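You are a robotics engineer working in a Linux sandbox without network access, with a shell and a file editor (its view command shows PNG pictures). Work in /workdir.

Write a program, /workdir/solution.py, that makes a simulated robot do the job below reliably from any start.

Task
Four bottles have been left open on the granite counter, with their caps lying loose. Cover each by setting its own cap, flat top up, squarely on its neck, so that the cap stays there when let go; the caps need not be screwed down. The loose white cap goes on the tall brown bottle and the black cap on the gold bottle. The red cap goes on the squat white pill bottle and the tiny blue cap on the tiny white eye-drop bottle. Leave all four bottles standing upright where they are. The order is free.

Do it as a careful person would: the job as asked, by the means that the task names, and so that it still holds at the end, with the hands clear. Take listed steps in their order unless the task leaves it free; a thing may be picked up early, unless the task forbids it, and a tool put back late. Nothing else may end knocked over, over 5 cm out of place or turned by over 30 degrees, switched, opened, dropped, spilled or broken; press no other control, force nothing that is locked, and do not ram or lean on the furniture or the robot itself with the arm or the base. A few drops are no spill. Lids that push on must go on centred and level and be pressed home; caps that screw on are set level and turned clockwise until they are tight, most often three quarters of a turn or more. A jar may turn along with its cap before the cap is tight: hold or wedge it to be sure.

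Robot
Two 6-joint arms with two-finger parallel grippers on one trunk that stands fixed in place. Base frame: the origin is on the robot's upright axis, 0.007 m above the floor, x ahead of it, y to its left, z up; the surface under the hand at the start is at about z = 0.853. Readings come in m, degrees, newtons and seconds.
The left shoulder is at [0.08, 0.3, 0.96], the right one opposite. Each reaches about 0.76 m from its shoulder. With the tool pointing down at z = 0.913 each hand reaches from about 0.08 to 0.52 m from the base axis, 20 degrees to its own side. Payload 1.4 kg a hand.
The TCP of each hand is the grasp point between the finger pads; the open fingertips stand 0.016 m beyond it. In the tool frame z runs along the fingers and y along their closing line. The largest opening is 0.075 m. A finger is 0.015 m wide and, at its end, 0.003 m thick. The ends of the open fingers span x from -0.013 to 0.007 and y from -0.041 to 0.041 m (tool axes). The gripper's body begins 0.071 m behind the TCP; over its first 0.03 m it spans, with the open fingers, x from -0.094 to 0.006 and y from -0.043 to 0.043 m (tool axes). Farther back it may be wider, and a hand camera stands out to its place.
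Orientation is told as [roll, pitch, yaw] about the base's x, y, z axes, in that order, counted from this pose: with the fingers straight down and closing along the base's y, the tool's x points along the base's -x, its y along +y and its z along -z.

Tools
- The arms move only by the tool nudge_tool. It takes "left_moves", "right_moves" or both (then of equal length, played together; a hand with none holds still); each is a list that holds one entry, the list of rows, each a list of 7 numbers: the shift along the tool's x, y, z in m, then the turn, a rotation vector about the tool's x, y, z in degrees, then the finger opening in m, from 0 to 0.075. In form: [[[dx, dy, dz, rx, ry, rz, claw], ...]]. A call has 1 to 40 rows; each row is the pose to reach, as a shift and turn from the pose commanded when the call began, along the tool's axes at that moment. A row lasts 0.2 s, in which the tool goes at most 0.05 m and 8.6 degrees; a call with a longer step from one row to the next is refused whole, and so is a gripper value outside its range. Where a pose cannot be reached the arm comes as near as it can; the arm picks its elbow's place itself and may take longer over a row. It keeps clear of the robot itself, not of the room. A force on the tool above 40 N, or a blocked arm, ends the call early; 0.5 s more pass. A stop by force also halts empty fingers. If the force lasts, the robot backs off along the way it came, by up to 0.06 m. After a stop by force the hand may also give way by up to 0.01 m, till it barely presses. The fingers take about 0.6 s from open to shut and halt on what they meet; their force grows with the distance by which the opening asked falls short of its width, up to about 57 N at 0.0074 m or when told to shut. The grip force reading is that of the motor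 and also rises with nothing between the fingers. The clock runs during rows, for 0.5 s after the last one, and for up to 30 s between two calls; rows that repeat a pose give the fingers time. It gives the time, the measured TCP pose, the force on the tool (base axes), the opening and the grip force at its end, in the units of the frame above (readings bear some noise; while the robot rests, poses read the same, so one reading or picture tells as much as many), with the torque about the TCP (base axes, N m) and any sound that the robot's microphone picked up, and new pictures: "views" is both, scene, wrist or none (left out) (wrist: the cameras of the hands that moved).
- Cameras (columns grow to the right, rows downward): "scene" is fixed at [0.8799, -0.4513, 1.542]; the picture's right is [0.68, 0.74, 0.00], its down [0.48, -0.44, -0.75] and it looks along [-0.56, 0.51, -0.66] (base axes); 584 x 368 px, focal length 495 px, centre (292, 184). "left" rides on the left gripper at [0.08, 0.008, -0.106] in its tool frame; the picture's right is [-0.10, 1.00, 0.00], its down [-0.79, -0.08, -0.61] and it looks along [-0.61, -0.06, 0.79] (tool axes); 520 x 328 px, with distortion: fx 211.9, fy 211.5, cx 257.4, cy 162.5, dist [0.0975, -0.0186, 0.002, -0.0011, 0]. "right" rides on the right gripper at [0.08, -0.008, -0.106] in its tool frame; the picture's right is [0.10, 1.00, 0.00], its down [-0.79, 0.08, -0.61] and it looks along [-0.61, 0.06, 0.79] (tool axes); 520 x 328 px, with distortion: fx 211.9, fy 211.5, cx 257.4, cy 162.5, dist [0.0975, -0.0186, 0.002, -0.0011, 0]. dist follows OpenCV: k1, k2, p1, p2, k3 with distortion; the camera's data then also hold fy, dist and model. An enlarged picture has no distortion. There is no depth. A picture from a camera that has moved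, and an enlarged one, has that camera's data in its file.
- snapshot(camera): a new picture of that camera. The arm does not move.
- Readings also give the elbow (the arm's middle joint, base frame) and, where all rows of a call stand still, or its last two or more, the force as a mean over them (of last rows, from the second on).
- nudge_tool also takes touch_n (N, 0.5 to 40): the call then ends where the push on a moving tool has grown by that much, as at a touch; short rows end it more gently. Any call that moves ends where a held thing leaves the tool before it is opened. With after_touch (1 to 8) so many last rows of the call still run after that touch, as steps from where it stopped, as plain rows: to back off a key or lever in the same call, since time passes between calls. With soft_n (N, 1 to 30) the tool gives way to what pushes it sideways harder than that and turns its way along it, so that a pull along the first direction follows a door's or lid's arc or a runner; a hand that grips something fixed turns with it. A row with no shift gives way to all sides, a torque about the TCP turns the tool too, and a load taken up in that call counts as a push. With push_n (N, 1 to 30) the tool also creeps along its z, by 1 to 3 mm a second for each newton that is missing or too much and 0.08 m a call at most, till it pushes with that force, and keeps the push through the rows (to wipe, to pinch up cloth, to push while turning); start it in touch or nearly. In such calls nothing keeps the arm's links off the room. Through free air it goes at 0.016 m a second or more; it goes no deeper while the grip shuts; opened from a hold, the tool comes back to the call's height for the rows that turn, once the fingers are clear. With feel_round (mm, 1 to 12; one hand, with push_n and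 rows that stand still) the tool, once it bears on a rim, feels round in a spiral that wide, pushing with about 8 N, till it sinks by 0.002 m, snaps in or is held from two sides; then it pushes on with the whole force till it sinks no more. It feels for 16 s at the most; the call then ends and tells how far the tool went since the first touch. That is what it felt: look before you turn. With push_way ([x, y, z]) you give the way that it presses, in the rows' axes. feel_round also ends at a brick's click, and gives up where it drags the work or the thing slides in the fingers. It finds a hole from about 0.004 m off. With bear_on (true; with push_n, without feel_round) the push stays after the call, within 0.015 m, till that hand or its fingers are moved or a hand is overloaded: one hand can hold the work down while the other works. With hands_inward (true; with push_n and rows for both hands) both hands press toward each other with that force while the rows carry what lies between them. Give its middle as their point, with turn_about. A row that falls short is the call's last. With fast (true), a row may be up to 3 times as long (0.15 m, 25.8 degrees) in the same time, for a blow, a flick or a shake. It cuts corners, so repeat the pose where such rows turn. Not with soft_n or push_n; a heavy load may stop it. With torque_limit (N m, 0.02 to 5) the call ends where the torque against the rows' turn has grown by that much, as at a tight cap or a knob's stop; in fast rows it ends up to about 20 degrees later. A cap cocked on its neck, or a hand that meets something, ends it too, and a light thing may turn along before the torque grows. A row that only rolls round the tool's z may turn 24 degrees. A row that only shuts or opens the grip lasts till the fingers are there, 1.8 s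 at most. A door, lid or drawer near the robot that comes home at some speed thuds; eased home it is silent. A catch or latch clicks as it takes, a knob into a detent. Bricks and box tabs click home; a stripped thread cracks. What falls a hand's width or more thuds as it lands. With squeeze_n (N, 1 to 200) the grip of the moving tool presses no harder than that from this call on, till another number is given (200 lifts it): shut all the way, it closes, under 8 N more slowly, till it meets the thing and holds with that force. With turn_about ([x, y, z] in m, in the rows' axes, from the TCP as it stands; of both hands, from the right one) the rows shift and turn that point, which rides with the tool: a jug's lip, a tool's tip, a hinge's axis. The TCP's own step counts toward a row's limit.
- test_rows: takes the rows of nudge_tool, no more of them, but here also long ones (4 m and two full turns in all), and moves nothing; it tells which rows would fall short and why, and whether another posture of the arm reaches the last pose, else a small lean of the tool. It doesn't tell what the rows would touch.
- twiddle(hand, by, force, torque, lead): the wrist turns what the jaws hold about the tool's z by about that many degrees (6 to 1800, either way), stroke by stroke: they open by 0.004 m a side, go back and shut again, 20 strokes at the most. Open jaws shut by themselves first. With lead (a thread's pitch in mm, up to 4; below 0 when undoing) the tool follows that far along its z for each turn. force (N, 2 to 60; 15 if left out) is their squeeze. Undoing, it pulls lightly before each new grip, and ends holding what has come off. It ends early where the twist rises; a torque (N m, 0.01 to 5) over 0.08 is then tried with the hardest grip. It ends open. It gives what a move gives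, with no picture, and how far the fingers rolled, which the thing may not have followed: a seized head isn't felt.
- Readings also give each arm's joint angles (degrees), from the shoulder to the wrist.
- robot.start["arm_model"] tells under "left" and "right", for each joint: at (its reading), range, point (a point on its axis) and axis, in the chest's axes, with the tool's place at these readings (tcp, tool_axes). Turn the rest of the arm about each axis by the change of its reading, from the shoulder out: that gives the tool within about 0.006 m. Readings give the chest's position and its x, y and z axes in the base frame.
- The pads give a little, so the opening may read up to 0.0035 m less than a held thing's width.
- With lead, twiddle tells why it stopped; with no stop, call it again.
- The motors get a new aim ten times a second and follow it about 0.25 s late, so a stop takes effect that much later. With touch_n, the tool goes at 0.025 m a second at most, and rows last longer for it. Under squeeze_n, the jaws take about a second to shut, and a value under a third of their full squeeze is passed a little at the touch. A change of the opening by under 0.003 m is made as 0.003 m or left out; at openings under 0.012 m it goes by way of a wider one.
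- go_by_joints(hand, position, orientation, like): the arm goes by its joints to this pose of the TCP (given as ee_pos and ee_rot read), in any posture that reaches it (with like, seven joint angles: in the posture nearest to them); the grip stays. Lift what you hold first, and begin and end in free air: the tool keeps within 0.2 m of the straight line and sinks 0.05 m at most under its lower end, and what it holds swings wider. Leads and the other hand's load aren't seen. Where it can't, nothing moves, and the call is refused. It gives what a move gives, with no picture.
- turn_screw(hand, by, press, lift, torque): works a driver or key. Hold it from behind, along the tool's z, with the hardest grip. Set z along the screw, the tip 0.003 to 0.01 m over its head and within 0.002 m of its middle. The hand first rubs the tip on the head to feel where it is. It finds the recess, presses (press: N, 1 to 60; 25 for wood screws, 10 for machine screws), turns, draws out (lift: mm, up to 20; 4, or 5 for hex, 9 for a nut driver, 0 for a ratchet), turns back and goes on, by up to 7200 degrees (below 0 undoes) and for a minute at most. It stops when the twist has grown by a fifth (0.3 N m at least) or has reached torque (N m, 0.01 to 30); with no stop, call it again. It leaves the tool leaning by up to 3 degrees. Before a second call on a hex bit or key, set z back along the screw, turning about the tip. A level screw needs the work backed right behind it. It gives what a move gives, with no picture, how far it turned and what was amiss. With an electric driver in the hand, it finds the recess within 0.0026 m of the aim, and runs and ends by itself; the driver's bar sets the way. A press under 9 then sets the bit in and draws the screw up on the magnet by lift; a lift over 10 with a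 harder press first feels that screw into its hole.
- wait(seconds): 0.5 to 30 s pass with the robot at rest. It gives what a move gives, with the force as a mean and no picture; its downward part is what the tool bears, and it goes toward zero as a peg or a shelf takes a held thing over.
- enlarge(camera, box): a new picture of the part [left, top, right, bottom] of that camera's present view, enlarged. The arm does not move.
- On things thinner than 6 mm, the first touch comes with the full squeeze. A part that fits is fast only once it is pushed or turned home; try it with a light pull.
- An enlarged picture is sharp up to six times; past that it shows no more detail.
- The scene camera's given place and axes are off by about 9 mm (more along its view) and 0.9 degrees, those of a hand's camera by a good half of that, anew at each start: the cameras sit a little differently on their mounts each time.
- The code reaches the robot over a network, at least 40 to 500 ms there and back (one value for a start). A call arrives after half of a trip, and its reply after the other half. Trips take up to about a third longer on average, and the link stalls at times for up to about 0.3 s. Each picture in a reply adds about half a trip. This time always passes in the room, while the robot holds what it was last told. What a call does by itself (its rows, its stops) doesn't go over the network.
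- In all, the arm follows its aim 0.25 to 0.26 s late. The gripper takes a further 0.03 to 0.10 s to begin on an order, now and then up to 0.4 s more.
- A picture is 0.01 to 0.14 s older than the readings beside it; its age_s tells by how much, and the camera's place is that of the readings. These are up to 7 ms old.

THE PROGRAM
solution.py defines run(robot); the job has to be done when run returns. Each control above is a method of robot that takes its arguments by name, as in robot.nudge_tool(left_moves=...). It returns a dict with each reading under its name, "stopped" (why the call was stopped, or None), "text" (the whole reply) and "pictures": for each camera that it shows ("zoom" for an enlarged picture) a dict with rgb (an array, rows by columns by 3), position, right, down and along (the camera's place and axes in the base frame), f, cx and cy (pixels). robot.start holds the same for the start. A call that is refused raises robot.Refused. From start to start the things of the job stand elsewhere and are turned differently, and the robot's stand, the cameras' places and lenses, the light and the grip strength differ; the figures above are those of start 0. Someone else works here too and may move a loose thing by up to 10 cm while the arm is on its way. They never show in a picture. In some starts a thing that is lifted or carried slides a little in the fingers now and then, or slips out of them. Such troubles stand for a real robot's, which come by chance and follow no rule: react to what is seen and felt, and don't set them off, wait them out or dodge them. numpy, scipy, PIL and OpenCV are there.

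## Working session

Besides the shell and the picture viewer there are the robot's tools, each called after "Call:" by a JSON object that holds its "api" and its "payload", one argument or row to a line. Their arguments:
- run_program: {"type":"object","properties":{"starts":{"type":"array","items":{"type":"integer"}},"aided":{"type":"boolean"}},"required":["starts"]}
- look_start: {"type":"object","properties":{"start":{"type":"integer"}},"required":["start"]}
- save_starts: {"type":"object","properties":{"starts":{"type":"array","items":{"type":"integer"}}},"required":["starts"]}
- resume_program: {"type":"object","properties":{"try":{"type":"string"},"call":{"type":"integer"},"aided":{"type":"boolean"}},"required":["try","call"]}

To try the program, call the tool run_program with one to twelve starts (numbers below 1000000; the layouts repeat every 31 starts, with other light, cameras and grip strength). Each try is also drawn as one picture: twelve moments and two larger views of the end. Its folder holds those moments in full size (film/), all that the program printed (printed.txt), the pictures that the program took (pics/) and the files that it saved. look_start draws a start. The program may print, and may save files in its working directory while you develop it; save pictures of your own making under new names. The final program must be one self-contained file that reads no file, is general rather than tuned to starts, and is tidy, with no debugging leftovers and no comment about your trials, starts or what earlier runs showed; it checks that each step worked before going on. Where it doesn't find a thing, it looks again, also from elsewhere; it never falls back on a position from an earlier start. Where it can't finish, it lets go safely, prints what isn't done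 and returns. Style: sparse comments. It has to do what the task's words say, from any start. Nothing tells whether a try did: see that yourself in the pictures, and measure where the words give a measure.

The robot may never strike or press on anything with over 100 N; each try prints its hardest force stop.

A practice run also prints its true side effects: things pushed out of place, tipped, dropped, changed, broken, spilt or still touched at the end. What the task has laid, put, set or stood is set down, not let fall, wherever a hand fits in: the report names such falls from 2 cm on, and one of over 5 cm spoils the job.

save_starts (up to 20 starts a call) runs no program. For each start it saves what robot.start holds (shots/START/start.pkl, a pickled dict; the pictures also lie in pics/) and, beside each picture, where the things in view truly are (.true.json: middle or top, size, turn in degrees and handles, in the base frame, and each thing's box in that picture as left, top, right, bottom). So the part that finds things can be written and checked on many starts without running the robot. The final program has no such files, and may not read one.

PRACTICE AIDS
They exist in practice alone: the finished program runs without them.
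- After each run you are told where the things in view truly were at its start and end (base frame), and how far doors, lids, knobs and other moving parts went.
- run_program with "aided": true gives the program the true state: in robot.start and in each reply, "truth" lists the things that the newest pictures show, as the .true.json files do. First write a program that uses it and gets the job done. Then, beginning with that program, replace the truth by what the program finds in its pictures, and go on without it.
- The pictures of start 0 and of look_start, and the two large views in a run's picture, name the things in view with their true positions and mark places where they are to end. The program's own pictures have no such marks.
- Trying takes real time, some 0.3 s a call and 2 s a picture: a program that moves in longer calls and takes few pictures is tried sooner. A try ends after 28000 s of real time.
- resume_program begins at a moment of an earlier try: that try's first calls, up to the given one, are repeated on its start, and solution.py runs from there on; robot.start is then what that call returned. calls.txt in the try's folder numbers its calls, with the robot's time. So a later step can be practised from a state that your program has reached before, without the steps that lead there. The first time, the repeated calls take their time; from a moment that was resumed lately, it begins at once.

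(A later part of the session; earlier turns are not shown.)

```bash
cd /workdir/dev; ls; wc -l src/*; cat src/10_head.py src/20_shapes.py src/30_vision.py
```

```text
__pycache__
a.png
a.txt
an1.py
an2.py
b.txt
base.py
build.sh
cal1.py
cal2.py
cal3.py
cal4.py
capped_test.py
col2.py
col_stats.py
cols.pkl
dist.py
ed.py
exp_hand.py
fallen_test.py
flip_plan.py
flips.pkl
flips.py
hand_view.py
hollow_test.py
hollow_test2.py
joint_test.py
joint_test2.py
keep
lay.py
level_test.py
logged.py
m0.png
m1.png
m2.png
m3.png
mont.py
plan2.py
plan_test.py
reach.py
rec.py
seeds.pkl
slide_stats.py
sol.py
src
sup_stats.py
sups.pkl
t1.py
t2.py
tools.py
top_stats.py
tr.sh
ups.pkl
v1.py
v2.py
wseeds.pkl
   70 src/10_head.py
  157 src/20_shapes.py
  139 src/30_vision.py
  139 src/35_search.py
   55 src/37_marks.py
  137 src/40_arm.py
  235 src/50_hand.py
  124 src/60_world.py
  158 src/70_plan.py
  331 src/80_job.py
 1545 total
"""Set four loose caps on their bottles, lining each one up with its neck by sight."""
import functools
import itertools

import cv2
import numpy as np
from scipy.linalg import block_diag
from scipy.spatial import ConvexHull
from scipy.spatial.transform import Rotation

MM = 0.001
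UP = np.array([0.0, 0.0, 1.0])
COUNTER_Z = 0.858
WORK_AREA = np.array([[0.28, -0.52], [0.82, 0.56]])
CAP_HEIGHT = 16 * MM
SEAT_DEPTH = 9.7 * MM
SAFE_Z = COUNTER_Z + 0.21
WIDE_OPEN = 0.075
SQUEEZE = 30
HOPELESS = 100
REGRASP = 30
TILTS = (-28, -22, -16, 2, 10, 18, *range(26, 79, 4))
PLAIN, FAIR = 0.78, 0.56
PAD_POINT = MM * np.array([2, 0, 11])
TIP_CORNER = MM * np.array([5, 0, 16])
ROOMY = 45 * MM
DEAD_BAND = 10 * MM
RUN_UP = np.array([1.0, -3.3, -2.8, 2.2, -1.5, 1.5])
FINGER_END = MM * np.array([(-17, -1.7, -25), (-15, -1.7, -4), (-1, -1.7, 0), (0, -0.5, 0),
                            (0, 1, 0), (0, 1.5, -1), (0, 5.3, -25), (0, 9, -33)])


def unit(v):
    return v / np.maximum(np.linalg.norm(v, axis=-1, keepdims=True), 1e-12)


def length(v):
    return np.linalg.norm(v, axis=-1)


def spin(vector):
    return Rotation.from_rotvec(vector).as_matrix()


def turn_onto(a, b):
    axis = np.cross(a, b)
    return spin(unit(axis) * np.arctan2(length(axis), a @ b))


def degrees_between(a, b):
    return np.degrees(np.arctan2(length(np.cross(a, b)), a @ b))


def azimuth(v):
    return np.degrees(np.arctan2(v[1], v[0]))


def wrapped(degrees):
    return (degrees + 180) % 360 - 180


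def circle(count):
    angle = np.linspace(0, 2 * np.pi, count, False)
    return np.c_[np.cos(angle), np.sin(angle), 0 * angle]


def ramp(x, low, high):
    return np.clip((x - low) / (high - low), 0, 1)


# ---------------------------------------------------------------- shapes

class Shape:
    """A body of revolution. A row is: radius and height (mm), how plainly a crease shows
    there, how exact the outline is, and the colour of the band up to the next row."""

    def __init__(self, name, rows, focus, span):
        self.name, self.rows = name, rows
        self.r, self.h = np.array([row[:2] for row in rows]).T * MM
        self.crease, self.trust = np.array([row[2:4] for row in rows]).T
        self.colours = [row[4] for row in rows]
        self.normals = unit(np.c_[-np.diff(self.h), np.diff(self.r)])
        self.radius, self.low, self.high = self.r.max(), self.h.min(), self.h.max()
        self.focus, self.span = focus * MM, span * MM
        outer = slice(np.flatnonzero(self.h == self.high)[-1], np.argmin(self.h) + 1)
        self.wall = (self.h[outer] - 1e-8 * np.arange(len(self.h))[outer])[::-1], self.r[outer][::-1]


def cap_shape(name, r, colour):
    return Shape(name, [
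        (0, 16, 0, 0, None), (r - 1.5, 16, 0, 1, None), (r - 0.45, 15.55, 0.3, 1, None),
        (r, 14.5, 0, 1, colour), (r, 0.4, 0, 1, None), (r - 0.4, 0, 0.5, 1, None),
        (r - 2, 0, 0.5, 0.3, None), (r - 2, 14, 0, 0, None)], focus=8, span=r + 2)


def bottle_shape(name, neck, collar, body, shoulder, height, colour, collar_colour):
    return Shape(name, [
        (neck - 2, -16, 0, 0, None), (neck - 2, 0, 0.8, 0.4, None), (neck - 0.3, 0, 0.3, 1, None),
        (neck, -0.3, 0, 1, colour), (neck, -15.7, 1, 1, collar_colour),
        (collar - 0.7, -15.7, 0, 1, None), (collar, -16.4, 0, 1, collar_colour),
        (collar, -17.4, 0, 1, None), (collar - 0.4, -17.8, 0, 1, None), (neck, -17.8, 1, 0.1, colour),
        (body, -shoulder, 0, 0.15, None), (body, 2 - height, 0, 0.15, None),
        (body - 2, -height, 0, 0.1, None), (0, -height, 0, 0, None)], focus=-14, span=body + 6)


def capped_shape(cap, bottle):
    lid = [(r, h - SEAT_DEPTH / MM, *rest) for r, h, *rest in cap.rows[:6]]
    neck = (bottle.rows[4][0], -SEAT_DEPTH / MM, 0, 1, None)
    collar = [(*row[:4], None) for row in bottle.rows[4:9]]
    rows = [*lid, neck, *collar, *bottle.rows[9:]]
    return Shape("capped " + bottle.name, rows, focus=-10, span=bottle.span / MM)


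class Thing:
    """A shape with a pose. A cap's origin is its opening, a bottle's is its mouth."""

    def __init__(self, shape, origin, axis=UP, support=0.0):
        self.shape, self.origin, self.axis = shape, np.array(origin, float), unit(axis)
        self.support = support

    @property
    def middle(self):
        return self.origin + self.shape.focus * self.axis

    @property
    def on_end(self):
        return abs(self.axis[2]) > 0.7

    def moved(self, shift, turn=np.eye(3), about=np.zeros(3)):
        return Thing(self.shape, about + turn @ (self.origin - about) + shift, turn @ self.axis,
                     self.support)

    def rim(self):
        return self.origin + self.shape.radius * circle(12) @ turn_onto(UP, self.axis).T

    def hides(self, points, eye):
        shape = self.shape
        way = unit(eye - points)
        rel = points - self.origin
        flat, flat_way = (v - np.outer(v @ self.axis, self.axis) for v in (rel, way))
        speed = np.maximum(length(flat_way), 0.2)
        nearest = -(flat * flat_way).sum(1) / speed ** 2
        first = np.maximum(nearest - shape.radius / speed, 0.3 * MM)
        last = np.maximum(nearest + shape.radius / speed, first)
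        t = first[:, None] + (last - first)[:, None] * np.linspace(0, 1, 30) ** 2
        h = (rel @ self.axis)[:, None] + t * (way @ self.axis)[:, None]
        r = length(flat[:, None] + t[..., None] * flat_way[:, None])
        within = (h > shape.low + 0.05 * MM) & (h < shape.high - 0.05 * MM)
        return (within & (r < np.interp(h, *shape.wall) - 0.2 * MM)).any(1)

    def facing(self, eye):
        rel = eye - self.origin
        rise = rel @ self.axis
        flat = rel - rise * self.axis
        front = unit(flat)
        return np.array([front, np.cross(self.axis, front)]), length(flat), rise

    def outline(self, eye, step, others=()):
        """Edge points seen from the eye, with their tangents, plainness and exactness."""
        s = self.shape
        basis, away, rise = self.facing(eye)
        lean = s.normals[:, 0] * away
        level = s.normals[:, 1] * (rise - s.h[:-1]) - s.normals[:, 0] * s.r[:-1]
        parts = []
        for i in range(1, len(s.r) - 1):
            angle = np.linspace(0, 2 * np.pi, max(12, int(2 * np.pi * s.r[i] / step)), False)
            before, after = (lean[k] * np.cos(angle) + level[k] > 0 for k in (i - 1, i))
            convex = np.linalg.det(s.normals[i - 1:i + 1]) < 0
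            plain = np.where(before & after, s.crease[i], (before ^ after) & convex)
            out = np.c_[np.cos(angle), np.sin(angle)][plain > 0] @ basis
            plain = plain[plain > 0]
            parts.append((s.r[i] * out + s.h[i] * self.axis, np.cross(self.axis, out), plain,
                          plain * s.trust[i]))
            if lean[i] > abs(level[i]):
                cos = -level[i] / lean[i]
                for sin in np.sqrt(1 - cos ** 2) * np.array([1, -1]):
                    out = np.array([cos, sin]) @ basis
                    a, b = (s.r[k] * out + s.h[k] * self.axis for k in (i, i + 1))
                    n = int(length(np.cross(b - a, unit(eye - self.origin))) / step + 0.5)
                    t = (np.arange(n)[:, None] + 0.5) / max(n, 1)
                    parts.append((a + t * (b - a), np.tile(unit(b - a), (n, 1)), np.ones(n),
                                  np.full(n, s.trust[i])))
        points, tangents, plain, exact = (np.concatenate(x) for x in zip(*parts))
        points = points + self.origin
        seen = in_sight(points, eye, [self, *others])
        return points[seen], tangents[seen], plain[seen], exact[seen]

    def patches(self, eye, others=()):
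        """Surface points seen from the eye, by colour."""
        s = self.shape
        basis = self.facing(eye)[0]
        angle = np.linspace(-1.2, 1.2, 9)
        out = np.c_[np.cos(angle), np.sin(angle)] @ basis
        found = {}
        for i, colour in enumerate(s.colours):
            for t in (0.3, 0.7) if colour else ():
                r, h = (v[i] + t * (v[i + 1] - v[i]) for v in (s.r, s.h))
                found.setdefault(colour, []).append(self.origin + r * out + h * self.axis)
        for colour, points in found.items():
            points = np.concatenate(points)
            seen = in_sight(points, eye, [self, *others])
            if seen.any():
                yield colour, points[seen]


def in_sight(points, eye, screens):
    seen = np.ones(len(points), bool)
    for screen in screens:
        seen &= ~screen.hides(points, eye)
    return seen


PAIRS = [
    (cap_shape("black cap", 18.0, "black"),
     bottle_shape("gold bottle", 15.0, 17.85, 28.0, 38, 103, "gold", "dark")),
    (cap_shape("red cap", 14.5, "red"),
     bottle_shape("pill bottle", 11.5, 14.3, 21.1, 33, 73, "white", "red")),
    (cap_shape("blue cap", 10.0, "blue"),
     bottle_shape("eye-drop bottle", 7.05, 9.83, 13.2, 27.3, 58, "white", "blue")),
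    (cap_shape("white cap", 20.0, "white"),
     bottle_shape("brown bottle", 17.0, 20.0, 32.4, 41.5, 148, "brown", "white")),
]
CAPS, BOTTLES = map(list, zip(*PAIRS))
BOTTLE_OF = dict(PAIRS)
CAPPED = {cap: capped_shape(cap, bottle) for cap, bottle in PAIRS}


# ---------------------------------------------------------------- vision

class View:
    """An undistorted picture with its camera."""

    def __init__(self, rgb, eye, axes, f, centre):
        self.rgb = np.asarray(rgb, np.float32)
        self.eye, self.axes, self.f = np.array(eye, float), np.array(axes, float), f
        self.centre = np.array(centre, float)
        self.size = np.array(self.rgb.shape[1::-1])
        self.cache = {}

    @classmethod
    def of(cls, picture):
        axes = [picture[key] for key in ("right", "down", "along")]
        return cls(picture["rgb"], picture["position"], axes, picture["f"],
                   (picture["cx"] - 0.5, picture["cy"] - 0.5))

    def anchored(self, seen, known):
        """The same picture, with the camera moved so that what it has seen is at its known pose."""
        turn = turn_onto(seen.axis, known.axis)
        eye = known.origin + turn @ (self.eye - seen.origin)
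        return View(self.rgb, eye, self.axes @ turn.T, self.f, self.centre)

    def depth(self, points):
        return np.maximum((points - self.eye) @ self.axes[2], 1e-3)

    def project(self, points):
        flat = (points - self.eye) @ self.axes[:2].T
        return self.centre + self.f * flat / self.depth(points)[..., None]

    def point_at(self, pixel, depth):
        return self.eye + depth * np.append((pixel - self.centre) / self.f, 1) @ self.axes

    def shows(self, pixels, margin=0):
        return np.all((pixels >= margin) & (pixels <= self.size - 1 - margin), axis=-1)

    def normals(self, points, tangents):
        along = unit(self.project(points + 1e-4 * tangents) - self.project(points))
        return along @ np.array([[0, 1], [-1, 0]])

    def halved(self):
        if "half" not in self.cache:
            width, height = self.size // 2
            rgb = cv2.resize(self.rgb[:2 * height, :2 * width], (width, height),
                             interpolation=cv2.INTER_AREA)
            self.cache["half"] = View(rgb, self.eye, self.axes, self.f / 2, self.centre / 2 - 0.25)
        return self.cache["half"]

    def pyramid(self, thing):
        """This picture and halvings of it, coarsest first, down to where the thing is small."""
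        levels = [self]
        while thing.shape.r[4] * levels[0].f / self.depth(thing.origin) > 44 and len(levels) < 4:
            levels.insert(0, levels[0].halved())
        return levels

    def sample(self, pixels, image=None):
        pixels = pixels.astype(np.float32)
        return cv2.remap(self.rgb if image is None else image, pixels[..., 0], pixels[..., 1],
                         cv2.INTER_LINEAR, borderMode=cv2.BORDER_REPLICATE)

    def nearest_edges(self, pixels, normals, reach):
        """Signed distance along each normal to the plainest step in colour, and its contrast."""
        steps = np.arange(-2 * reach - 6, 2 * reach + 7) / 2
        line = pixels[:, None] + steps[:, None] * normals[:, None]
        along = (normals @ np.array([[0, 1], [-1, 0]]))[:, None]
        strip = np.mean([self.sample(line + k * along) for k in range(-2, 3)], axis=0)
        strip, steps, n = np.log(strip + 50), steps[5:-5], len(steps)
        contrast = length(sum(w * (strip[:, 5 + k:n - 5 + k] - strip[:, 5 - k:n - 5 - k])
                              for k, w in enumerate((0.3, 0.3, 0.2, 0.13, 0.07), 1)))
        peaks = contrast[:, 1:-1] >= np.maximum(contrast[:, :-2], contrast[:, 2:])
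        best = 1 + np.argmax((contrast * np.exp(-0.8 * (steps / reach) ** 2))[:, 1:-1] * peaks, 1)
        a, b, c = (contrast[np.arange(len(best)), best + k] for k in (-1, 0, 1))
        peak = b >= np.maximum(a, c)
        return steps[best] + 0.25 * peak * (c - a) / np.maximum(2 * b - a - c, 1e-6), b * peak


def edge_field(rgb):
    """Edge directions as doubled angles, with a strength that saturates."""
    smooth = cv2.GaussianBlur(np.log(rgb + 50), (0, 0), 0.6)
    gx, gy = cv2.Sobel(smooth, -1, 1, 0) / 8, cv2.Sobel(smooth, -1, 0, 1) / 8
    field = np.dstack([(gx ** 2 - gy ** 2).sum(2), (2 * gx * gy).sum(2)])
    return field / ((gx ** 2 + gy ** 2).sum(2) + 0.035 ** 2)[..., None]


def edge_match(view, thing, others):
    """The shares of the thing's outline that the picture bears out, and that are in sight at all."""
    view = view.pyramid(thing)[:2][-1]
    if "edges" not in view.cache:
        view.cache["edges"] = edge_field(view.rgb)
    points, tangents, _, exact = thing.outline(view.eye, 3 * view.depth(thing.origin) / view.f)
    pixels = view.project(points)
    weights = exact ** 2 / (exact @ exact) * (view.shows(pixels, 2) & in_sight(points, view.eye, others))
    x, y = view.normals(points, tangents).T
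    field = view.sample(pixels[None], view.cache["edges"])[0]
    return weights @ ((x ** 2 - y ** 2) * field[:, 0] + 2 * x * y * field[:, 1]), weights.sum()


def edge_terms(view, thing, others, reach):
    """For each point of an outline: how a shift and turn move it, how far the nearest edge lies
    from it (pixels), how sure that is, and how exact the outline is there."""
    points, tangents, _, exact = thing.outline(view.eye, 4 * view.depth(thing.origin) / view.f, others)
    shown = view.shows(view.project(points), 4)
    if shown.sum() < 12:
        return np.zeros((0, 9))
    points, exact = points[shown], exact[shown]
    pixels, normals = view.project(points), view.normals(points, tangents[shown])
    miss, contrast = view.nearest_edges(pixels, normals, reach)
    sure = exact ** 2 * contrast ** 2 / (contrast ** 2 + 0.15 ** 2)
    outward = ((pixels - view.centre) * normals).sum(1)
    pull = view.f * normals @ view.axes[:2] - np.outer(outward, view.axes[2])
    pull /= view.depth(points)[:, None]
    return np.c_[pull, np.cross(points - thing.origin, pull), miss, sure, exact]


def fit(views, thing, guess, sway, slack, others, reaches):
    """Pull an outline onto edges within reach (pixels). The axis is held to the guess's within
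    about sway degrees, and the distance from the first camera within about slack. A view may show
    the thing a little nearer or farther than it is, so this also gives it as each view shows it."""
    sights = unit(thing.origin - np.array([view.eye for view in views]))
    prior = np.diag([0.1 ** -2] * 3 + [np.radians(sway) ** -2] * 3 + [(2 * MM) ** -2] * len(views))
    prior[:3, :3] += np.outer(sights[0], sights[0]) / slack ** 2
    farther, shown = np.zeros(len(views)), [thing] * len(views)
    for reach in reaches:
        terms = [edge_terms(view, image, others, reach) for view, image in zip(views, shown)]
        shrink = block_diag(*(part[:, :3] @ sight[:, None] for part, sight in zip(terms, sights)))
        terms = np.concatenate(terms)
        jacobian, (miss, sure, exact) = np.c_[terms[:, :6], shrink], terms[:, 6:].T
        back = np.r_[guess.origin - thing.origin, np.cross(thing.axis, guess.axis), -farther]
        change = 0 * back
        for width in reach * np.array([0.7, 0.5, 0.4, 0.4]):
            weight = sure / (1 + exact * ((miss - jacobian @ change) / width) ** 2) ** 2
            change = np.linalg.solve((jacobian.T * weight) @ jacobian + prior,
                                     jacobian.T @ (weight * miss) + prior @ back)
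        thing, farther = thing.moved(change[:3], spin(change[3:6]), thing.origin), farther + change[6:]
        shown = [thing.moved(shift) for shift in farther[:, None] * sights]
    return thing, shown
```

```bash
cd /workdir/dev; cat src/35_search.py src/37_marks.py src/40_arm.py
```

```text
def likeness(rgb, colour):
    red, green, blue = np.moveaxis(np.log(rgb + 6), -1, 0)
    warm, yellow = red - green, green - blue
    if colour == "red":
        return ramp(warm - yellow, 0.25, 0.6)
    if colour == "blue":
        return ramp(blue - red, 0.0, 0.25) * ramp(-yellow, 0.03, 0.18)
    if colour == "gold":
        return ramp(yellow - warm, 0.15, 0.4)
    if colour == "brown":
        return ramp(warm, 0.25, 0.42) * ramp(warm - yellow, -0.15, 0.05) * ramp(warm - yellow, 1.0, 0.7)
    if colour == "dark":
        return ramp(rgb.max(-1), 120, 55) * ramp(np.ptp(rgb, axis=-1), 60, 35)
    if colour == "black":
        return ramp(rgb.max(-1), 76, 46) * ramp(abs(warm - 0.25), 0.45, 0.25)
    return ramp(rgb[..., 1], 28, 58) * ramp(abs(warm - 0.1), 0.3, 0.15) * ramp(abs(yellow - 0.15), 0.45, 0.2)


def support(views, shown, others):
    """How well the pictures bear out a thing's outline and the worst of its colours, up to 1."""
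    marks = {}
    for view, thing in zip(views, shown):
        for colour, points in thing.patches(view.eye, others):
            pixels = view.project(points)
            marks.setdefault(colour, []).extend(likeness(view.sample(pixels[None])[0], colour)[view.shows(pixels)])
    colours = min((np.mean(mark or 0) for mark in marks.values()), default=0)
    borne, seen = np.sum([edge_match(view, thing, others) for view, thing in zip(views, shown)], axis=0)
    return ramp(colours, 0.15, 0.5) * borne / max(seen, 0.45)


def search(view, guesses, radius, others=()):
    """Slide each guess over the picture by up to radius (m); give the matches, best first."""
    first = guesses[0]
    per_metre = view.f / view.depth(first.origin)
    zoom = min(1.0, 17 / (per_metre * first.shape.r[4]))
    slide = int(min(radius * per_metre, view.size[0]) * zoom) + 1
    half = slide + int(2.2 * first.shape.span * per_metre * zoom) + 3
    corner = view.project(first.middle) * zoom - half
    blur = round(0.45 * np.sqrt(1 / zoom ** 2 - 1), 1)
    if blur not in view.cache:
        view.cache[blur] = cv2.GaussianBlur(view.rgb, (0, 0), blur) if blur else view.rgb
    warp = np.c_[zoom * np.eye(2), -corner]
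    size = (2 * half + 1,) * 2
    crop = cv2.warpAffine(view.cache[blur], warp, size, borderMode=cv2.BORDER_REPLICATE)
    inside = cv2.warpAffine(np.ones(view.rgb.shape[:2], np.float32), warp, size)
    field = cv2.GaussianBlur(edge_field(crop), (0, 0), 0.5) * inside[..., None]
    colours = {c: likeness(crop, c) * inside for c in set(first.shape.colours) if c}

    def windows(image, points):
        for x, y in np.round(view.project(points) * zoom - corner).astype(int):
            fits = slide <= min(x, y) and max(x, y) <= 2 * half - slide
            yield image[y - slide:y + slide + 1, x - slide:x + slide + 1] if fits else None

    found = []
    for guess in guesses:
        points, tangents, plain, exact = guess.outline(view.eye, 2.5 / (per_metre * zoom), others)
        x, y = view.normals(points, tangents).T
        weights = np.sqrt(plain * exact)
        doubled = (np.c_[x ** 2 - y ** 2, 2 * x * y] * weights[:, None]).astype(np.float32)
        score, total = np.zeros((2 * slide + 1,) * 2, np.float32), 1e-6
        for window, (a, b), weight in zip(windows(field, points), doubled, weights):
            if window is not None:
                score += a * window[..., 0] + b * window[..., 1]
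                total += weight
        for colour, points in guess.patches(view.eye, others):
            seen = [w for w in windows(colours[colour], points) if w is not None]
            score *= 0.15 + 0.85 * sum(seen) / max(len(seen), 1)
        y, x = np.unravel_index(score.argmax(), score.shape)
        pixel = view.project(guess.middle) + (np.array([x, y]) - slide) / zoom
        middle = view.point_at(pixel, view.depth(guess.middle))
        turn = turn_onto(guess.middle - view.eye, middle - view.eye)
        found.append(guess.moved(middle - guess.middle, turn, guess.middle))
        found[-1].support = float(score[y, x] / total)
    return sorted(found, key=lambda thing: -thing.support)


def variants(view, thing, stretch, sway):
    """The thing nearer and farther by up to a share stretch, and leaning by up to sway degrees."""
    hinges = thing.facing(view.eye)[0]
    leans = np.radians(np.linspace(-sway, sway, 3)) if sway > 3 else [0]
    steps = sorted(range(-round(stretch / 0.05), round(stretch / 0.05) + 1), key=abs)
    return [thing.moved((thing.origin - view.eye) * (1.05 ** k - 1), spin(np.array(lean) @ hinges),
                        thing.origin)
            for k in steps for lean in itertools.product(leans, leans)]


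def crossing(rays, near):
    """The point closest to rays that are each given by two points."""
    across = [np.cross(unit(end - start), np.eye(3)) for start, end in rays]
    misses = [matrix @ (end - near) for matrix, (_, end) in zip(across, rays)]
    return near + np.linalg.lstsq(np.concatenate(across), np.concatenate(misses), rcond=0.1)[0]


def locate(views, guess, radius, sway, others, slack, need):
    """Find a thing within radius of a guess; None if nothing there has the support it needs."""
    pyramids = [view.pyramid(guess) for view in views]

    def refine(thing, level, reaches):
        pictures = [pyramid[:level + 1][-1] for pyramid in pyramids]
        thing, shown = fit(pictures, thing, guess, sway, slack, others, reaches)
        thing.support = support(views, shown, others)
        return thing

    found = {}
    for view in views:
        stretch = min(0.3, slack / length(guess.origin - view.eye))
        found[view] = search(view, variants(view, guess, stretch, sway), radius, others)[:6 // len(views)]
    seeds = sum(found.values(), [guess])
    for pair in itertools.combinations(views, 2):
        rays = [(view.eye, found[view][0].middle) for view in pair]
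        seeds.append(guess.moved(crossing(rays, guess.middle) - guess.middle))
    best = max((refine(seed, 0, (3, 3, 2)) for seed in seeds), key=lambda thing: thing.support)
    for level in range(max(map(len, pyramids))):
        best = refine(best, level, (2, 2))
    return best if best.support > need else None


def hollowness(view, cap):
    """From 0 to 1: how plainly the end of a cap that faces the camera is darker within its rim."""
    basis, _, rise = cap.facing(view.eye)
    angle = np.linspace(-1.5, 1.5, 19)
    out = np.c_[np.cos(angle), np.sin(angle)] @ basis
    radii = cap.shape.radius - MM * np.array([1.3, 3.5])
    rings = cap.origin + (rise > 0) * CAP_HEIGHT * cap.axis + radii[:, None, None] * out
    rim, within = np.log(view.sample(view.project(rings)).mean(2) + 50)
    return ramp(np.median(rim - within), 0.08, 0.22)


def locate_fallen(views, guess, *terms):
    """Find a cap that may lie on either end or on its side."""
    def merit(cap):
        ends = sum(cap.axis @ unit(view.eye - cap.middle) * (0.5 - hollowness(view, cap)) for view in views)
        return cap.support + 0.5 * ends + 0.03 * cap.axis @ guess.axis

    finds = [locate(views, resting(guess.shape, guess.middle, axis), *terms) for axis in (UP, -UP, *circle(16))]
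    finds = sorted(filter(None, finds), key=lambda cap: -cap.support)
    return max((cap for cap in finds if abs(cap.axis @ finds[0].axis) > 0.85), key=merit, default=None)


def find_fingertip(view, tip):
    """The pixel where a dark finger ends, near where it should. All is in the tool's axes."""
    expected, per_mm = view.project(tip), MM * view.f / view.depth(tip)
    corners = view.project(tip + FINGER_END * (1, np.sign(tip[1]), 1)) - expected
    half = int(14 * per_mm)
    model = np.full((2 * half + 1,) * 2, 255, np.uint8)
    cv2.fillPoly(model, [np.round(16 * (corners + half)).astype(np.int32)], 0, cv2.LINE_AA, 4)

    def slopes(image):
        image = cv2.GaussianBlur(image.astype(np.float32), (0, 0), 1.2)
        return np.dstack([cv2.Sobel(image, -1, 1, 0), cv2.Sobel(image, -1, 0, 1)]) / 8

    wanted, seen = slopes(model), slopes(np.log(view.rgb.max(2) + 20))
    wanted /= 1 + length(np.indices(model.shape).T - half)[..., None] / (1.5 * per_mm)
    seen /= np.hypot(length(seen), 0.05)[..., None]
    score = sum(cv2.filter2D(seen[..., k], -1, wanted[..., k]) for k in (0, 1)) / length(wanted).sum()
    rows, columns = np.indices(score.shape)
    score[np.hypot(columns - expected[0], rows - expected[1]) > 22 * per_mm] = 0
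    return np.array(np.unravel_index(score.argmax(), score.shape)[::-1], float), score.max()


def find_camera(view, opening):
    """Where a hand camera must sit to see the fingertips as it does, and how well they show."""
    tips = np.array([(5 * MM, side * (opening / 2 + 2.1 * MM), 16 * MM) for side in (1, -1)])
    for _ in range(2):
        pixels, scores = zip(*(find_fingertip(view, tip) for tip in tips))
        seen = np.array([view.point_at(pixel, view.depth(tip)) for pixel, tip in zip(pixels, tips)])
        scale = length(tips[0] - tips[1]) / max(length(seen[0] - seen[1]), MM)
        view.eye = tips.mean(0) - np.clip(scale, 0.75, 1.25) * (seen.mean(0) - view.eye)
    return view.eye, min(scores)


def find_counter_edge(view, things):
    """A point on the counter's front edge and the way inward: the first long line before the things."""
    field = cv2.GaussianBlur(edge_field(view.rgb), (0, 0), 0.7)
    places = np.array([thing.origin for thing in things])
    middle = np.append(places[:, :2].mean(0), COUNTER_Z)
    lines = []
    for angle in np.radians(np.arange(-15, 15.1, 0.25)):
        inward, along = spin(angle * UP).T[:2]
        foremost = ((places - middle) @ inward).min()
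        starts = middle + np.outer(np.arange(foremost - 0.2, foremost - 0.015, MM), inward)
        points = starts[:, None] + np.outer(np.linspace(-0.35, 0.35, 140), along)
        pixels = view.project(points)
        x, y = np.moveaxis(view.normals(points, along), -1, 0)
        agree = (view.sample(pixels, field) * np.dstack([x ** 2 - y ** 2, 2 * x * y])).sum(2)
        shown = view.shows(pixels, 2)
        scores = (agree * shown).sum(1) / np.maximum(shown.sum(1), 70)
        lines += [(score, start, inward) for score, start in zip(scores, starts)]
    best = max(line[0] for line in lines)
    nearest = min(length(start - middle) for score, start, _ in lines if score >= 0.7 * best)
    return max((line for line in lines if length(line[1] - middle) < nearest + 4 * MM),
               key=lambda line: line[0])[1:]


# ---------------------------------------------------------------- arm geometry

class Pose:
    def __init__(self, place, axes):
        self.place, self.axes = np.array(place, float), np.array(axes, float)

    @classmethod
    def of(cls, place, angles):
        turn = Rotation.from_euler("xyz", angles, degrees=True).as_matrix()
        return cls(place, turn * (-1, 1, -1))

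    @classmethod
    def tilted(cls, place, tilt, heading):
        return cls.of(place, (0, -tilt, heading))

    @property
    def ahead(self):
        return np.cross(self.axes[:, 1], UP)

    def points(self, local):
        return self.place + local @ self.axes.T

    def carry(self, thing):
        return thing.moved(self.place, self.axes)

    def inverse(self):
        return Pose(-self.place @ self.axes, self.axes.T)

    def moved(self, shift, turn=np.eye(3)):
        return Pose(self.place + shift, turn @ self.axes)

    def twisted(self, twist):
        return self.moved(twist[:3], spin(twist[3:]))

    def twist_to(self, other):
        turn = Rotation.from_matrix(other.axes @ self.axes.T).as_rotvec()
        return np.r_[other.place - self.place, turn]

    def steps_to(self, other, stride, swing=5.0):
        twist = self.twist_to(other)
        count = 1 + int(max(length(twist[:3]) / stride, np.degrees(length(twist[3:])) / swing))
        return [self.twisted(twist * (k + 1) / count) for k in range(count)]


def arm_base(side):
    return np.array([0.06, 0.3 * side, 0.96])


def posture(side, pose):
    """The six joint angles for a tool pose, and how much farther the arm could stretch."""
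    x, y, z = pose.points(np.array([-0.0435, 0, -0.1665])) - arm_base(side)
    yaw = np.arctan2(y, x)
    outward, across, upward = spin(-yaw * UP) @ pose.axes
    pitch = np.pi - np.arctan2(outward[2], -upward[2])
    out, up = np.hypot(x, y) - 0.02 - 0.074 * np.sin(pitch), z - 0.074 * np.cos(pitch)
    upper, fore = 0.264, 0.2522
    bend = np.arccos(np.clip((out ** 2 + up ** 2 - upper ** 2 - fore ** 2) / (2 * upper * fore), -1, 1))
    shoulder = np.arctan2(out, up) - np.arctan2(fore * np.sin(bend), upper + fore * np.cos(bend))
    angles = (yaw, shoulder, bend, pitch - shoulder - bend, np.arcsin(across[2]), np.arctan2(*across[:2]))
    return np.degrees(angles), upper + fore - np.hypot(out, up)


def tool_pose(side, angles):
    yaw, shoulder, bend, wrist, swing, roll = np.radians(angles)
    pitches, links = np.cumsum([shoulder, bend, wrist]), np.array([0.264, 0.2522, 0.074])
    centre = spin(yaw * UP) @ (0.02 + links @ np.sin(pitches), 0, links @ np.cos(pitches))
    axes = Rotation.from_euler("ZYX", (yaw, pitches[2], -swing)).as_matrix() @ spin(roll * UP)
    return Pose(arm_base(side) + centre + axes @ (0.0435, 0, 0.1665), axes)


def bent(side, pose, change):
    """The pose after the joints have turned by so many degrees."""
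    angles = posture(side, pose)[0]
    return pose.twisted(tool_pose(side, angles).twist_to(tool_pose(side, angles + change)))


def leeway(side, pose):
    """Degrees to the nearest joint limit; 5 mm of stretch count as one."""
    (_, shoulder, bend, wrist, swing, roll), stretch = posture(side, pose)
    return min(stretch / (5 * MM), 60 + shoulder, 145 - bend, 88 - abs(wrist), 88 - abs(swing),
               118 - abs(roll))


def block(near, far, count):
    """Points through a tapering block. Each end is (z, x from, x to, y from, y to) in mm."""
    ends = np.linspace(near, far, count[2])
    return MM * np.array([(x, y, end[0]) for end in ends for x in np.linspace(*end[1:3], count[0])
                          for y in np.linspace(*end[3:], count[1])])


FINGER = np.r_[block((16, -8, 6, 0, 4), (-12, -34, 7, 0, 11), (3, 2, 4)),
               block((-24, -46, 7, 0, 15), (-42, -66, 7, 0, 21), (5, 2, 3)),
               block((-53, -94, 7, 0, 24), (-62, -94, 7, 0, 24), (7, 2, 2))]
PALM = np.r_[block((-70, -94, 6, -44, 44), (-86, -94, 6, -44, 44), (5, 5, 2)),
             block((-103, -90, -13, -30, 30), (-122, -75, -13, -30, 30), (4, 3, 2)),
             block((-140, -125, -8, -38, 38), (-200, -125, -8, -38, 38), (5, 4, 3)),
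             block((-122, 0, 55, -8, 8), (-108, 30, 55, -8, 8), (3, 2, 2)),
             block((-98, 68, 100, -22, 22), (-130, 68, 100, -22, 22), (3, 4, 3))]


class Solid:
    """A convex part of a hand, which may hide things from a camera."""

    def __init__(self, corners):
        self.corners = corners
        self.planes = ConvexHull(corners).equations

    def moved(self, shift, turn, about):
        return Solid(about + (self.corners - about) @ turn.T + shift)

    def hides(self, points, eye):
        here, there = (p @ self.planes[:, :3].T + self.planes[:, 3] for p in (points, eye))
        crossing = here / (here - there + 1e-12)
        enters = np.where(here > 0, np.where(there > 0, 2, crossing), 0).max(1)
        return enters < np.where(there > 0, crossing, 1).clip(max=1).min(1)


def hand_solids(pose, opening):
    finger = block((15.5, -5, 5.5, -0.8, 4), (-60, -75, 7, -0.8, 28), (2, 2, 2)) + (0, opening / 2, 0)
    palm = block((-55, -90, 6, -50, 50), (-200, -85, 0, -35, 35), (2, 2, 2))
    return [Solid(pose.points(part)) for part in (finger, finger * (1, -1, 1), palm)]


def past_corner(a, b):
    """Signed distance from the region where both a and b are negative."""
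    return np.hypot(np.maximum(a, 0), np.maximum(b, 0)) + np.minimum(np.maximum(a, b), 0)


def gap_to(thing, points):
    shape, rel = thing.shape, points - thing.origin
    if thing.axis[2] < 0.9:
        centre = (shape.low + shape.high) / 2 * thing.axis
        return length(rel - centre).min() - np.hypot(shape.radius, (shape.high - shape.low) / 2)
    r, h = (np.r_[v, (v[1:] + v[:-1]) / 2] for v in (shape.r, shape.h))
    return past_corner(length(rel[:, :2])[:, None] - r, rel[:, 2:] - h).min()
```

```bash
cd /workdir/dev; cat src/50_hand.py src/60_world.py
```

```text
# ---------------------------------------------------------------- cameras and hands

class Trouble(Exception):
    """A step did not work out; the job goes on from a fresh look."""


class Camera:
    pose = Pose(np.zeros(3), np.eye(3))

    def __init__(self, robot, name):
        self.robot, self.name = robot, name
        picture = robot.start["pictures"][name]
        self.lens = View.of(picture)
        self.bulge = picture.get("dist", (0, 0))[:2]
        self.mount = self.pose.inverse().points(self.lens.eye)
        self.mount_axes = self.lens.axes @ self.pose.axes

    def placed(self, view, pose=None):
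        pose = pose or self.pose
        view.eye, view.axes = pose.points(self.mount), self.mount_axes @ pose.axes.T
        return view

    @property
    def eye(self):
        return self.pose.points(self.mount)

    def pixel_of(self, point):
        lens = self.placed(self.lens)
        offset = lens.project(point) - lens.centre
        square = min(offset @ offset / lens.f ** 2, 2.0)
        return lens.centre + offset * (1 + self.bulge[0] * square + self.bulge[1] * square ** 2)

    def covers(self, point):
        return self.eye[2] > COUNTER_Z + 10 * MM and self.lens.shows(self.pixel_of(point), 10)

    def shoot(self, pixel, zoom):
        size = self.lens.size / zoom
        corner = np.clip(pixel - size / 2, 0, self.lens.size - size)
        reply = self.robot.enlarge(camera=self.name, box=np.r_[corner, corner + size].round(2).tolist())
        return self.placed(View.of(reply["pictures"]["zoom"]))

    def close_up(self, point, radius):
        lens = self.placed(self.lens)
        zoom = lens.size[1] / 2 * lens.depth(point) / (radius * lens.f)
        return self.shoot(self.pixel_of(point), np.clip(zoom, 1, 6))

    def quarters(self):
        return [self.shoot(self.lens.size * corner, 1.7) for corner in np.ndindex(2, 2)]

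    def doubt_at(self, point):
        return 0.0

    def register(self, seen, known, error):
        return degrees_between(seen.middle - self.eye, known.middle - self.eye) < 0.7

    def level(self, sightings):
        """Correct the camera so that what it has seen stands upright on the counter; give that."""
        rows = [np.diag([1 / (15 * MM), np.degrees(1), np.degrees(1), 0])]
        for seen in sightings:
            x, y, z = seen.middle - self.eye
            rows.append(np.array([[1, y, -x, resting_height(seen) - seen.middle[2]]]) / (0.012 * z))
            if seen.shape in BOTTLES:
                rows.append(np.array([[0, 1, 0, seen.axis[1]], [0, 0, -1, seen.axis[0]]]) / np.radians(1.5))
        rows = np.concatenate(rows)
        rise, roll, pitch = np.linalg.lstsq(rows[:, :3], rows[:, 3], rcond=None)[0]
        turn, eye = spin((roll, pitch, 0)), self.eye
        self.mount, self.mount_axes = eye + rise * UP, self.mount_axes @ turn.T
        return [seen.moved(rise * UP, turn, eye) for seen in sightings]

    def blinds(self):
        return []


class Hand(Camera):
    """An arm's tool. What its camera sees of known things corrects the pose that the motors read."""

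    def __init__(self, robot, name, side):
        self.name, self.side = name, side
        self.shift, self.lean = np.zeros(3), np.eye(3)
        self.doubt = np.diag([20 * MM, 20 * MM, 10 * MM, *np.radians([4, 4, 4])]) ** 2
        self.note(robot.start)
        self.aim, self.opening = self.read, WIDE_OPEN
        self.load, self.lag = None, np.zeros(6)
        super().__init__(robot, name)

    def note(self, reply):
        self.read = Pose.of(reply[self.name + "_ee_pos"], reply[self.name + "_ee_rot"])
        self.width = reply[self.name + "_width"]
        self.joints = posture(self.side, self.read)[0]

    @property
    def pose(self):
        return self.read.moved(self.shift, self.lean)

    def as_read(self, pose):
        return pose.moved(-self.shift, self.lean.T)

    def leeway(self, pose):
        return leeway(self.side, self.as_read(pose))

    def sway_at(self, point):
        return np.c_[np.eye(3), np.cross(point - self.pose.place, np.eye(3))]

    def doubt_at(self, point):
        sway = self.sway_at(point)
        return np.sqrt(np.linalg.eigvalsh(sway @ self.doubt @ sway.T)[-1])

    @property
    def cap(self):
        return self.pose.carry(self.load)

    def solids(self):
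        return hand_solids(self.pose, self.width)

    def blinds(self):
        return self.solids() + ([self.cap] if self.load else [])

    def loosen(self, shift, turn=0.0):
        self.doubt += np.diag([shift] * 3 + [turn] * 3) ** 2

    def register(self, seen, known, error):
        """Correct the hand's pose by a thing of known place; False if the two can't agree."""
        self.loosen(MM)
        sight = seen.middle - self.eye
        sway = np.r_[self.sway_at(seen.middle), np.c_[np.zeros((3, 3)), np.cross(seen.axis, np.eye(3))]]
        miss = np.r_[known.middle - seen.middle, known.axis - seen.axis]
        noise = np.diag([error] * 3 + [np.radians(4 if seen.shape in CAPS else 1.5)] * 3) ** 2
        noise[:3, :3] += np.outer(sight, sight) * (0.015 / seen.support ** 2) ** 2
        weight = np.linalg.inv(sway @ self.doubt @ sway.T + noise)
        self.chi = miss @ weight @ miss
        if miss @ weight @ miss > 18:
            return False
        gain = self.doubt @ sway.T @ weight
        change = gain @ miss
        self.shift, self.lean = self.shift + change[:3], spin(change[3:]) @ self.lean
        self.doubt -= gain @ sway @ self.doubt
        return True

    def calibrate(self):
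        places = []
        for opening in (0.06, 0.045, 0.03, 0.052, 0.038):
            self.grip(opening)
            view = self.close_up(self.pose.points(np.array([0, 0, 0.012])), 0.032)
            place, score = find_camera(self.placed(view, Camera.pose), self.width)
            if score > 0.5:
                places.append(place)
            if len(places) == 3:
                break
        if places:
            self.mount = np.median(places, axis=0)

    def play(self, aims, **options):
        """Command a row for each pose, given as the motors read it."""
        for first in range(0, len(aims), 40):
            batch, before = aims[first:first + 40], self.joints
            twists = [self.aim.twist_to(aim).reshape(2, 3) @ self.aim.axes for aim in batch]
            rows = [np.r_[shift, np.degrees(turn), self.opening].tolist() for shift, turn in twists]
            reply = self.robot.nudge_tool(**{self.name + "_moves": [rows]}, **options)
            self.note(reply)
            turn = min(length(self.joints - before), 50)
            self.loosen((0.3 + 0.25 * turn) * MM, 0.0008 * turn)
            astray = reply["stopped"] or "out of reach" in reply["text"] and leeway(self.side, batch[-1]) < 1
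            self.aim = self.read if astray or length(batch[-1].place - self.read.place) > 25 * MM else batch[-1]
            if self.load and not self.spans(self.load):
                lost, self.load = self.load, None
                raise Trouble(f"the {lost.shape.name} slipped out of the fingers")
            if reply["stopped"]:
                raise Trouble(f"the {self.name} arm was stopped: {reply['stopped']}")

    def spans(self, load):
        width = CAP_HEIGHT if abs(load.axis[1]) > 0.7 else 2 * load.shape.radius
        return -5 * MM < self.width - width < 3 * MM

    def take(self, cap):
        """Shut the fingers on a cap, which centres it and squares it between them."""
        self.grip(0, squeeze_n=SQUEEZE)
        load = self.pose.inverse().carry(cap)
        if not self.spans(load):
            self.grip(jaw_room(cap.shape))
            raise Trouble(f"the fingers did not close on the {cap.shape.name}")
        axis = unit(load.axis * ((0, 1, 0) if abs(load.axis[1]) > 0.7 else (1, 0, 1)))
        self.load = Thing(cap.shape, load.middle * (1, 0, 1) - cap.shape.focus * axis, axis)

    def follow(self, poses, stride=0.025):
        aims = [self.aim]
        for pose in poses:
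            aims += aims[-1].steps_to(self.as_read(pose), stride)
        self.play(aims[1:] + aims[-1:])

    def settle(self, pose):
        """Come down to a pose with every joint turning its usual way, so that the arm lags as it
        did last time. Then ease off, so that friction holds the joints where they are."""
        goal = self.as_read(pose).twisted(self.lag)
        descent = [bent(self.side, goal, RUN_UP * share) for share in (1, 1, 0.8, 0.6, 0.4, 0.2, 0, 0, 0.2)]
        self.play(self.aim.steps_to(descent[0], 0.015) + descent)
        lag = self.read.twist_to(goal)
        self.lag = lag / max(1, length(lag[:3]) / (12 * MM))

    def dip(self, depth):
        """Lower the tool by the shoulder alone, while friction keeps the other joints still."""
        angle = np.degrees(depth / length((self.aim.place - arm_base(self.side))[:2]))
        self.play([bent(self.side, self.aim, angle * np.eye(6)[1])])

    def trim(self, miss):
        """Shift the held cap sideways by the wrist's joints, which move in the finest steps."""
        wrist, cap = np.eye(6)[3:5], self.load.origin
        effects = [self.lean @ (bent(self.side, self.read, one).points(cap) - self.read.points(cap))
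                   for one in wrist]
        need = np.linalg.solve(np.transpose(effects)[:2], miss)
        step = np.sign(need) * np.clip(0.7 * abs(need), 0.12, 0.4) * (abs(need) > 0.05)
        self.play([bent(self.side, self.aim, step @ wrist)])

    def creep(self, mouth, final_gap):
        """Lower the held cap in small steps, keeping it over the mouth while it is above it."""
        allowance = self.cap.origin[2] - mouth[2] - final_gap + DEAD_BAND
        for _ in range(60):
            *aside, gap = self.cap.origin - mouth
            if gap > 0.4 * MM and length(aside) > 0.25 * MM + 0.08 * gap:
                self.trim(-np.array(aside))
            elif gap > final_gap and allowance > 0:
                self.dip(2 * MM)
                allowance -= 2 * MM
            else:
                break

    def ease_up(self, height):
        for _ in range(12):
            if self.cap.origin[2] < height:
                self.dip(-3 * MM)

    def grip(self, opening, **options):
        self.opening = opening
        self.play([self.aim] * 3, **options)


# ---------------------------------------------------------------- the counter

def resting_height(thing):
    shape = thing.shape
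    return COUNTER_Z + (shape.focus - shape.low if thing.on_end else shape.radius)


def resting(shape, middle, axis=UP, support=0.0):
    """The shape at rest on the counter, on end or on its side, under or over the given point."""
    axis = unit(axis * (UP if abs(axis[2]) > 0.7 else 1 - UP))
    thing = Thing(shape, middle - shape.focus * axis, axis, support)
    return thing.moved((resting_height(thing) - middle[2]) * UP)


def aloft(thing):
    return thing.middle[2] > resting_height(thing) + 25 * MM


def sunk(cap, bottle, depth):
    *aside, gap = cap.origin - bottle.origin
    return length(aside) < 3 * MM and gap < -depth


def along_sight(eye, point, height):
    return eye + (point - eye) * (height - eye[2]) / (point[2] - eye[2])


def stray(point):
    return length(point[:2] - np.clip(point[:2], *WORK_AREA))


class Counter:
    """What stands where, in the scene camera's frame."""

    def __init__(self):
        self.things, self.handled = {}, set()
        self.edge = np.array([0.4, 0, COUNTER_Z]), np.array([1.0, 0, 0])

    def others(self, *shapes):
        return [thing for shape, thing in self.things.items() if shape not in shapes]

    def inward(self, points):
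        return (points - self.edge[0]) @ self.edge[1]

    def screens(self, eye, thing, radius=0.0):
        """The other things that may stand between the eye and this one."""
        line = np.linspace(thing.middle, eye, 60)
        return [other for other in self.others(thing.shape)
                if gap_to(other, line) < thing.shape.span + radius]

    def exposed(self, eye, thing, blinds=()):
        """Whether most of a thing can be seen from the eye."""
        points, _, _, exact = thing.outline(eye, 4 * MM)
        seen = in_sight(points, eye, [*self.screens(eye, thing), *blinds])
        return np.average(seen, weights=exact ** 2) > 0.6

    def sight(self, camera, guess, radius, finder=locate):
        if not camera.covers(guess.origin):
            return None
        view = camera.close_up(guess.middle, 1.3 * guess.shape.span + radius)
        slack = max(radius, 0.04 * length(guess.middle - view.eye))
        screens = [*self.screens(view.eye, guess, radius), *camera.blinds()]
        return finder([view], guess, radius, 3, screens, slack, 0.45)

    def confirm(self, camera, known, error=3 * MM):
        """How plainly the camera sees a thing about where it was. It takes its bearings from it."""
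        if not self.exposed(camera.eye, known, camera.blinds()):
            return 0
        seen = self.sight(camera, known, 10 * MM + 2.5 * camera.doubt_at(known.middle))
        return seen.support if seen and camera.register(seen, known, error) else 0

    def grounded(self, camera, seen):
        """A thing's place, weighing its apparent size against the counter's height."""
        sight = seen.middle - camera.eye
        drop = resting_height(seen) - seen.middle[2]
        middle = seen.middle + sight * drop * sight[2] / (sight[2] ** 2 + 0.12 ** 2)
        return resting(seen.shape, middle, seen.axis, seen.support)

    def enter(self, thing):
        self.things[thing.shape] = thing

    def candidates(self, view, shape):
        spacing = 0.13 * view.f
        height = resting(shape, np.zeros(3)).middle[2]
        grid = [(np.arange(n) + 0.5) * size / n for size in view.size for n in [np.ceil(size / spacing)]]
        for pixel in itertools.product(*grid):
            middle = along_sight(view.eye, view.point_at(np.array(pixel), 1), height)
            radius = 0.075 * view.depth(middle)
            if radius > 5 * MM and stray(middle) < radius:
                stretch = 0.05 * (unit(view.eye - middle)[2] < 0.65)
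                guesses = variants(view, resting(shape, middle), stretch, 0)
                if shape in self.handled:
                    guesses += [Thing(shape, middle - shape.focus * axis, axis) for axis in circle(7)]
                best = search(view, guesses, radius)[0]
                yield resting(shape, along_sight(view.eye, best.middle, height), UP, best.support)

    def scan(self, camera, views, shape):
        """Whatever looks like a shape in these views and from close up, the likeliest first."""
        found = [thing for view in views for thing in self.candidates(view, shape)
                 if thing.support > 0.12 and not stray(thing.middle)]
        tried, finder = [], locate_fallen if shape in self.handled else locate
        for thing in sorted(found, key=lambda thing: -thing.support):
            beyond = camera.eye + 1.2 * (thing.middle - camera.eye)
            if len(tried) < 5 and in_sight(beyond[None], camera.eye, self.others(shape) + tried)[0]:
                tried.append(thing)
                yield from filter(None, [self.sight(camera, thing, 10 * MM, finder)])

    def clearance(self, pose, opening, load=None, ignore=()):
        """How far a hand at this pose keeps from the things and the counter."""
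        finger = FINGER + (0, opening / 2, 0)
        parts = [PALM, finger, finger * (1, -1, 1)]
        if load:
            parts.append(load.rim())
        points = pose.points(np.concatenate(parts))
        palm = points[:len(PALM)]
        gap = past_corner(-self.inward(palm), palm[:, 2] - COUNTER_Z).min() + 10 * MM
        for thing in self.others(*ignore):
            near = length(points[:, :2] - thing.origin[:2]) < thing.shape.radius + ROOMY
            near &= points[:, 2] < thing.origin[2] + CAP_HEIGHT + ROOMY
            if near.any():
                gap = min(gap, gap_to(thing, points[near]))
        return min(gap, ROOMY)
```

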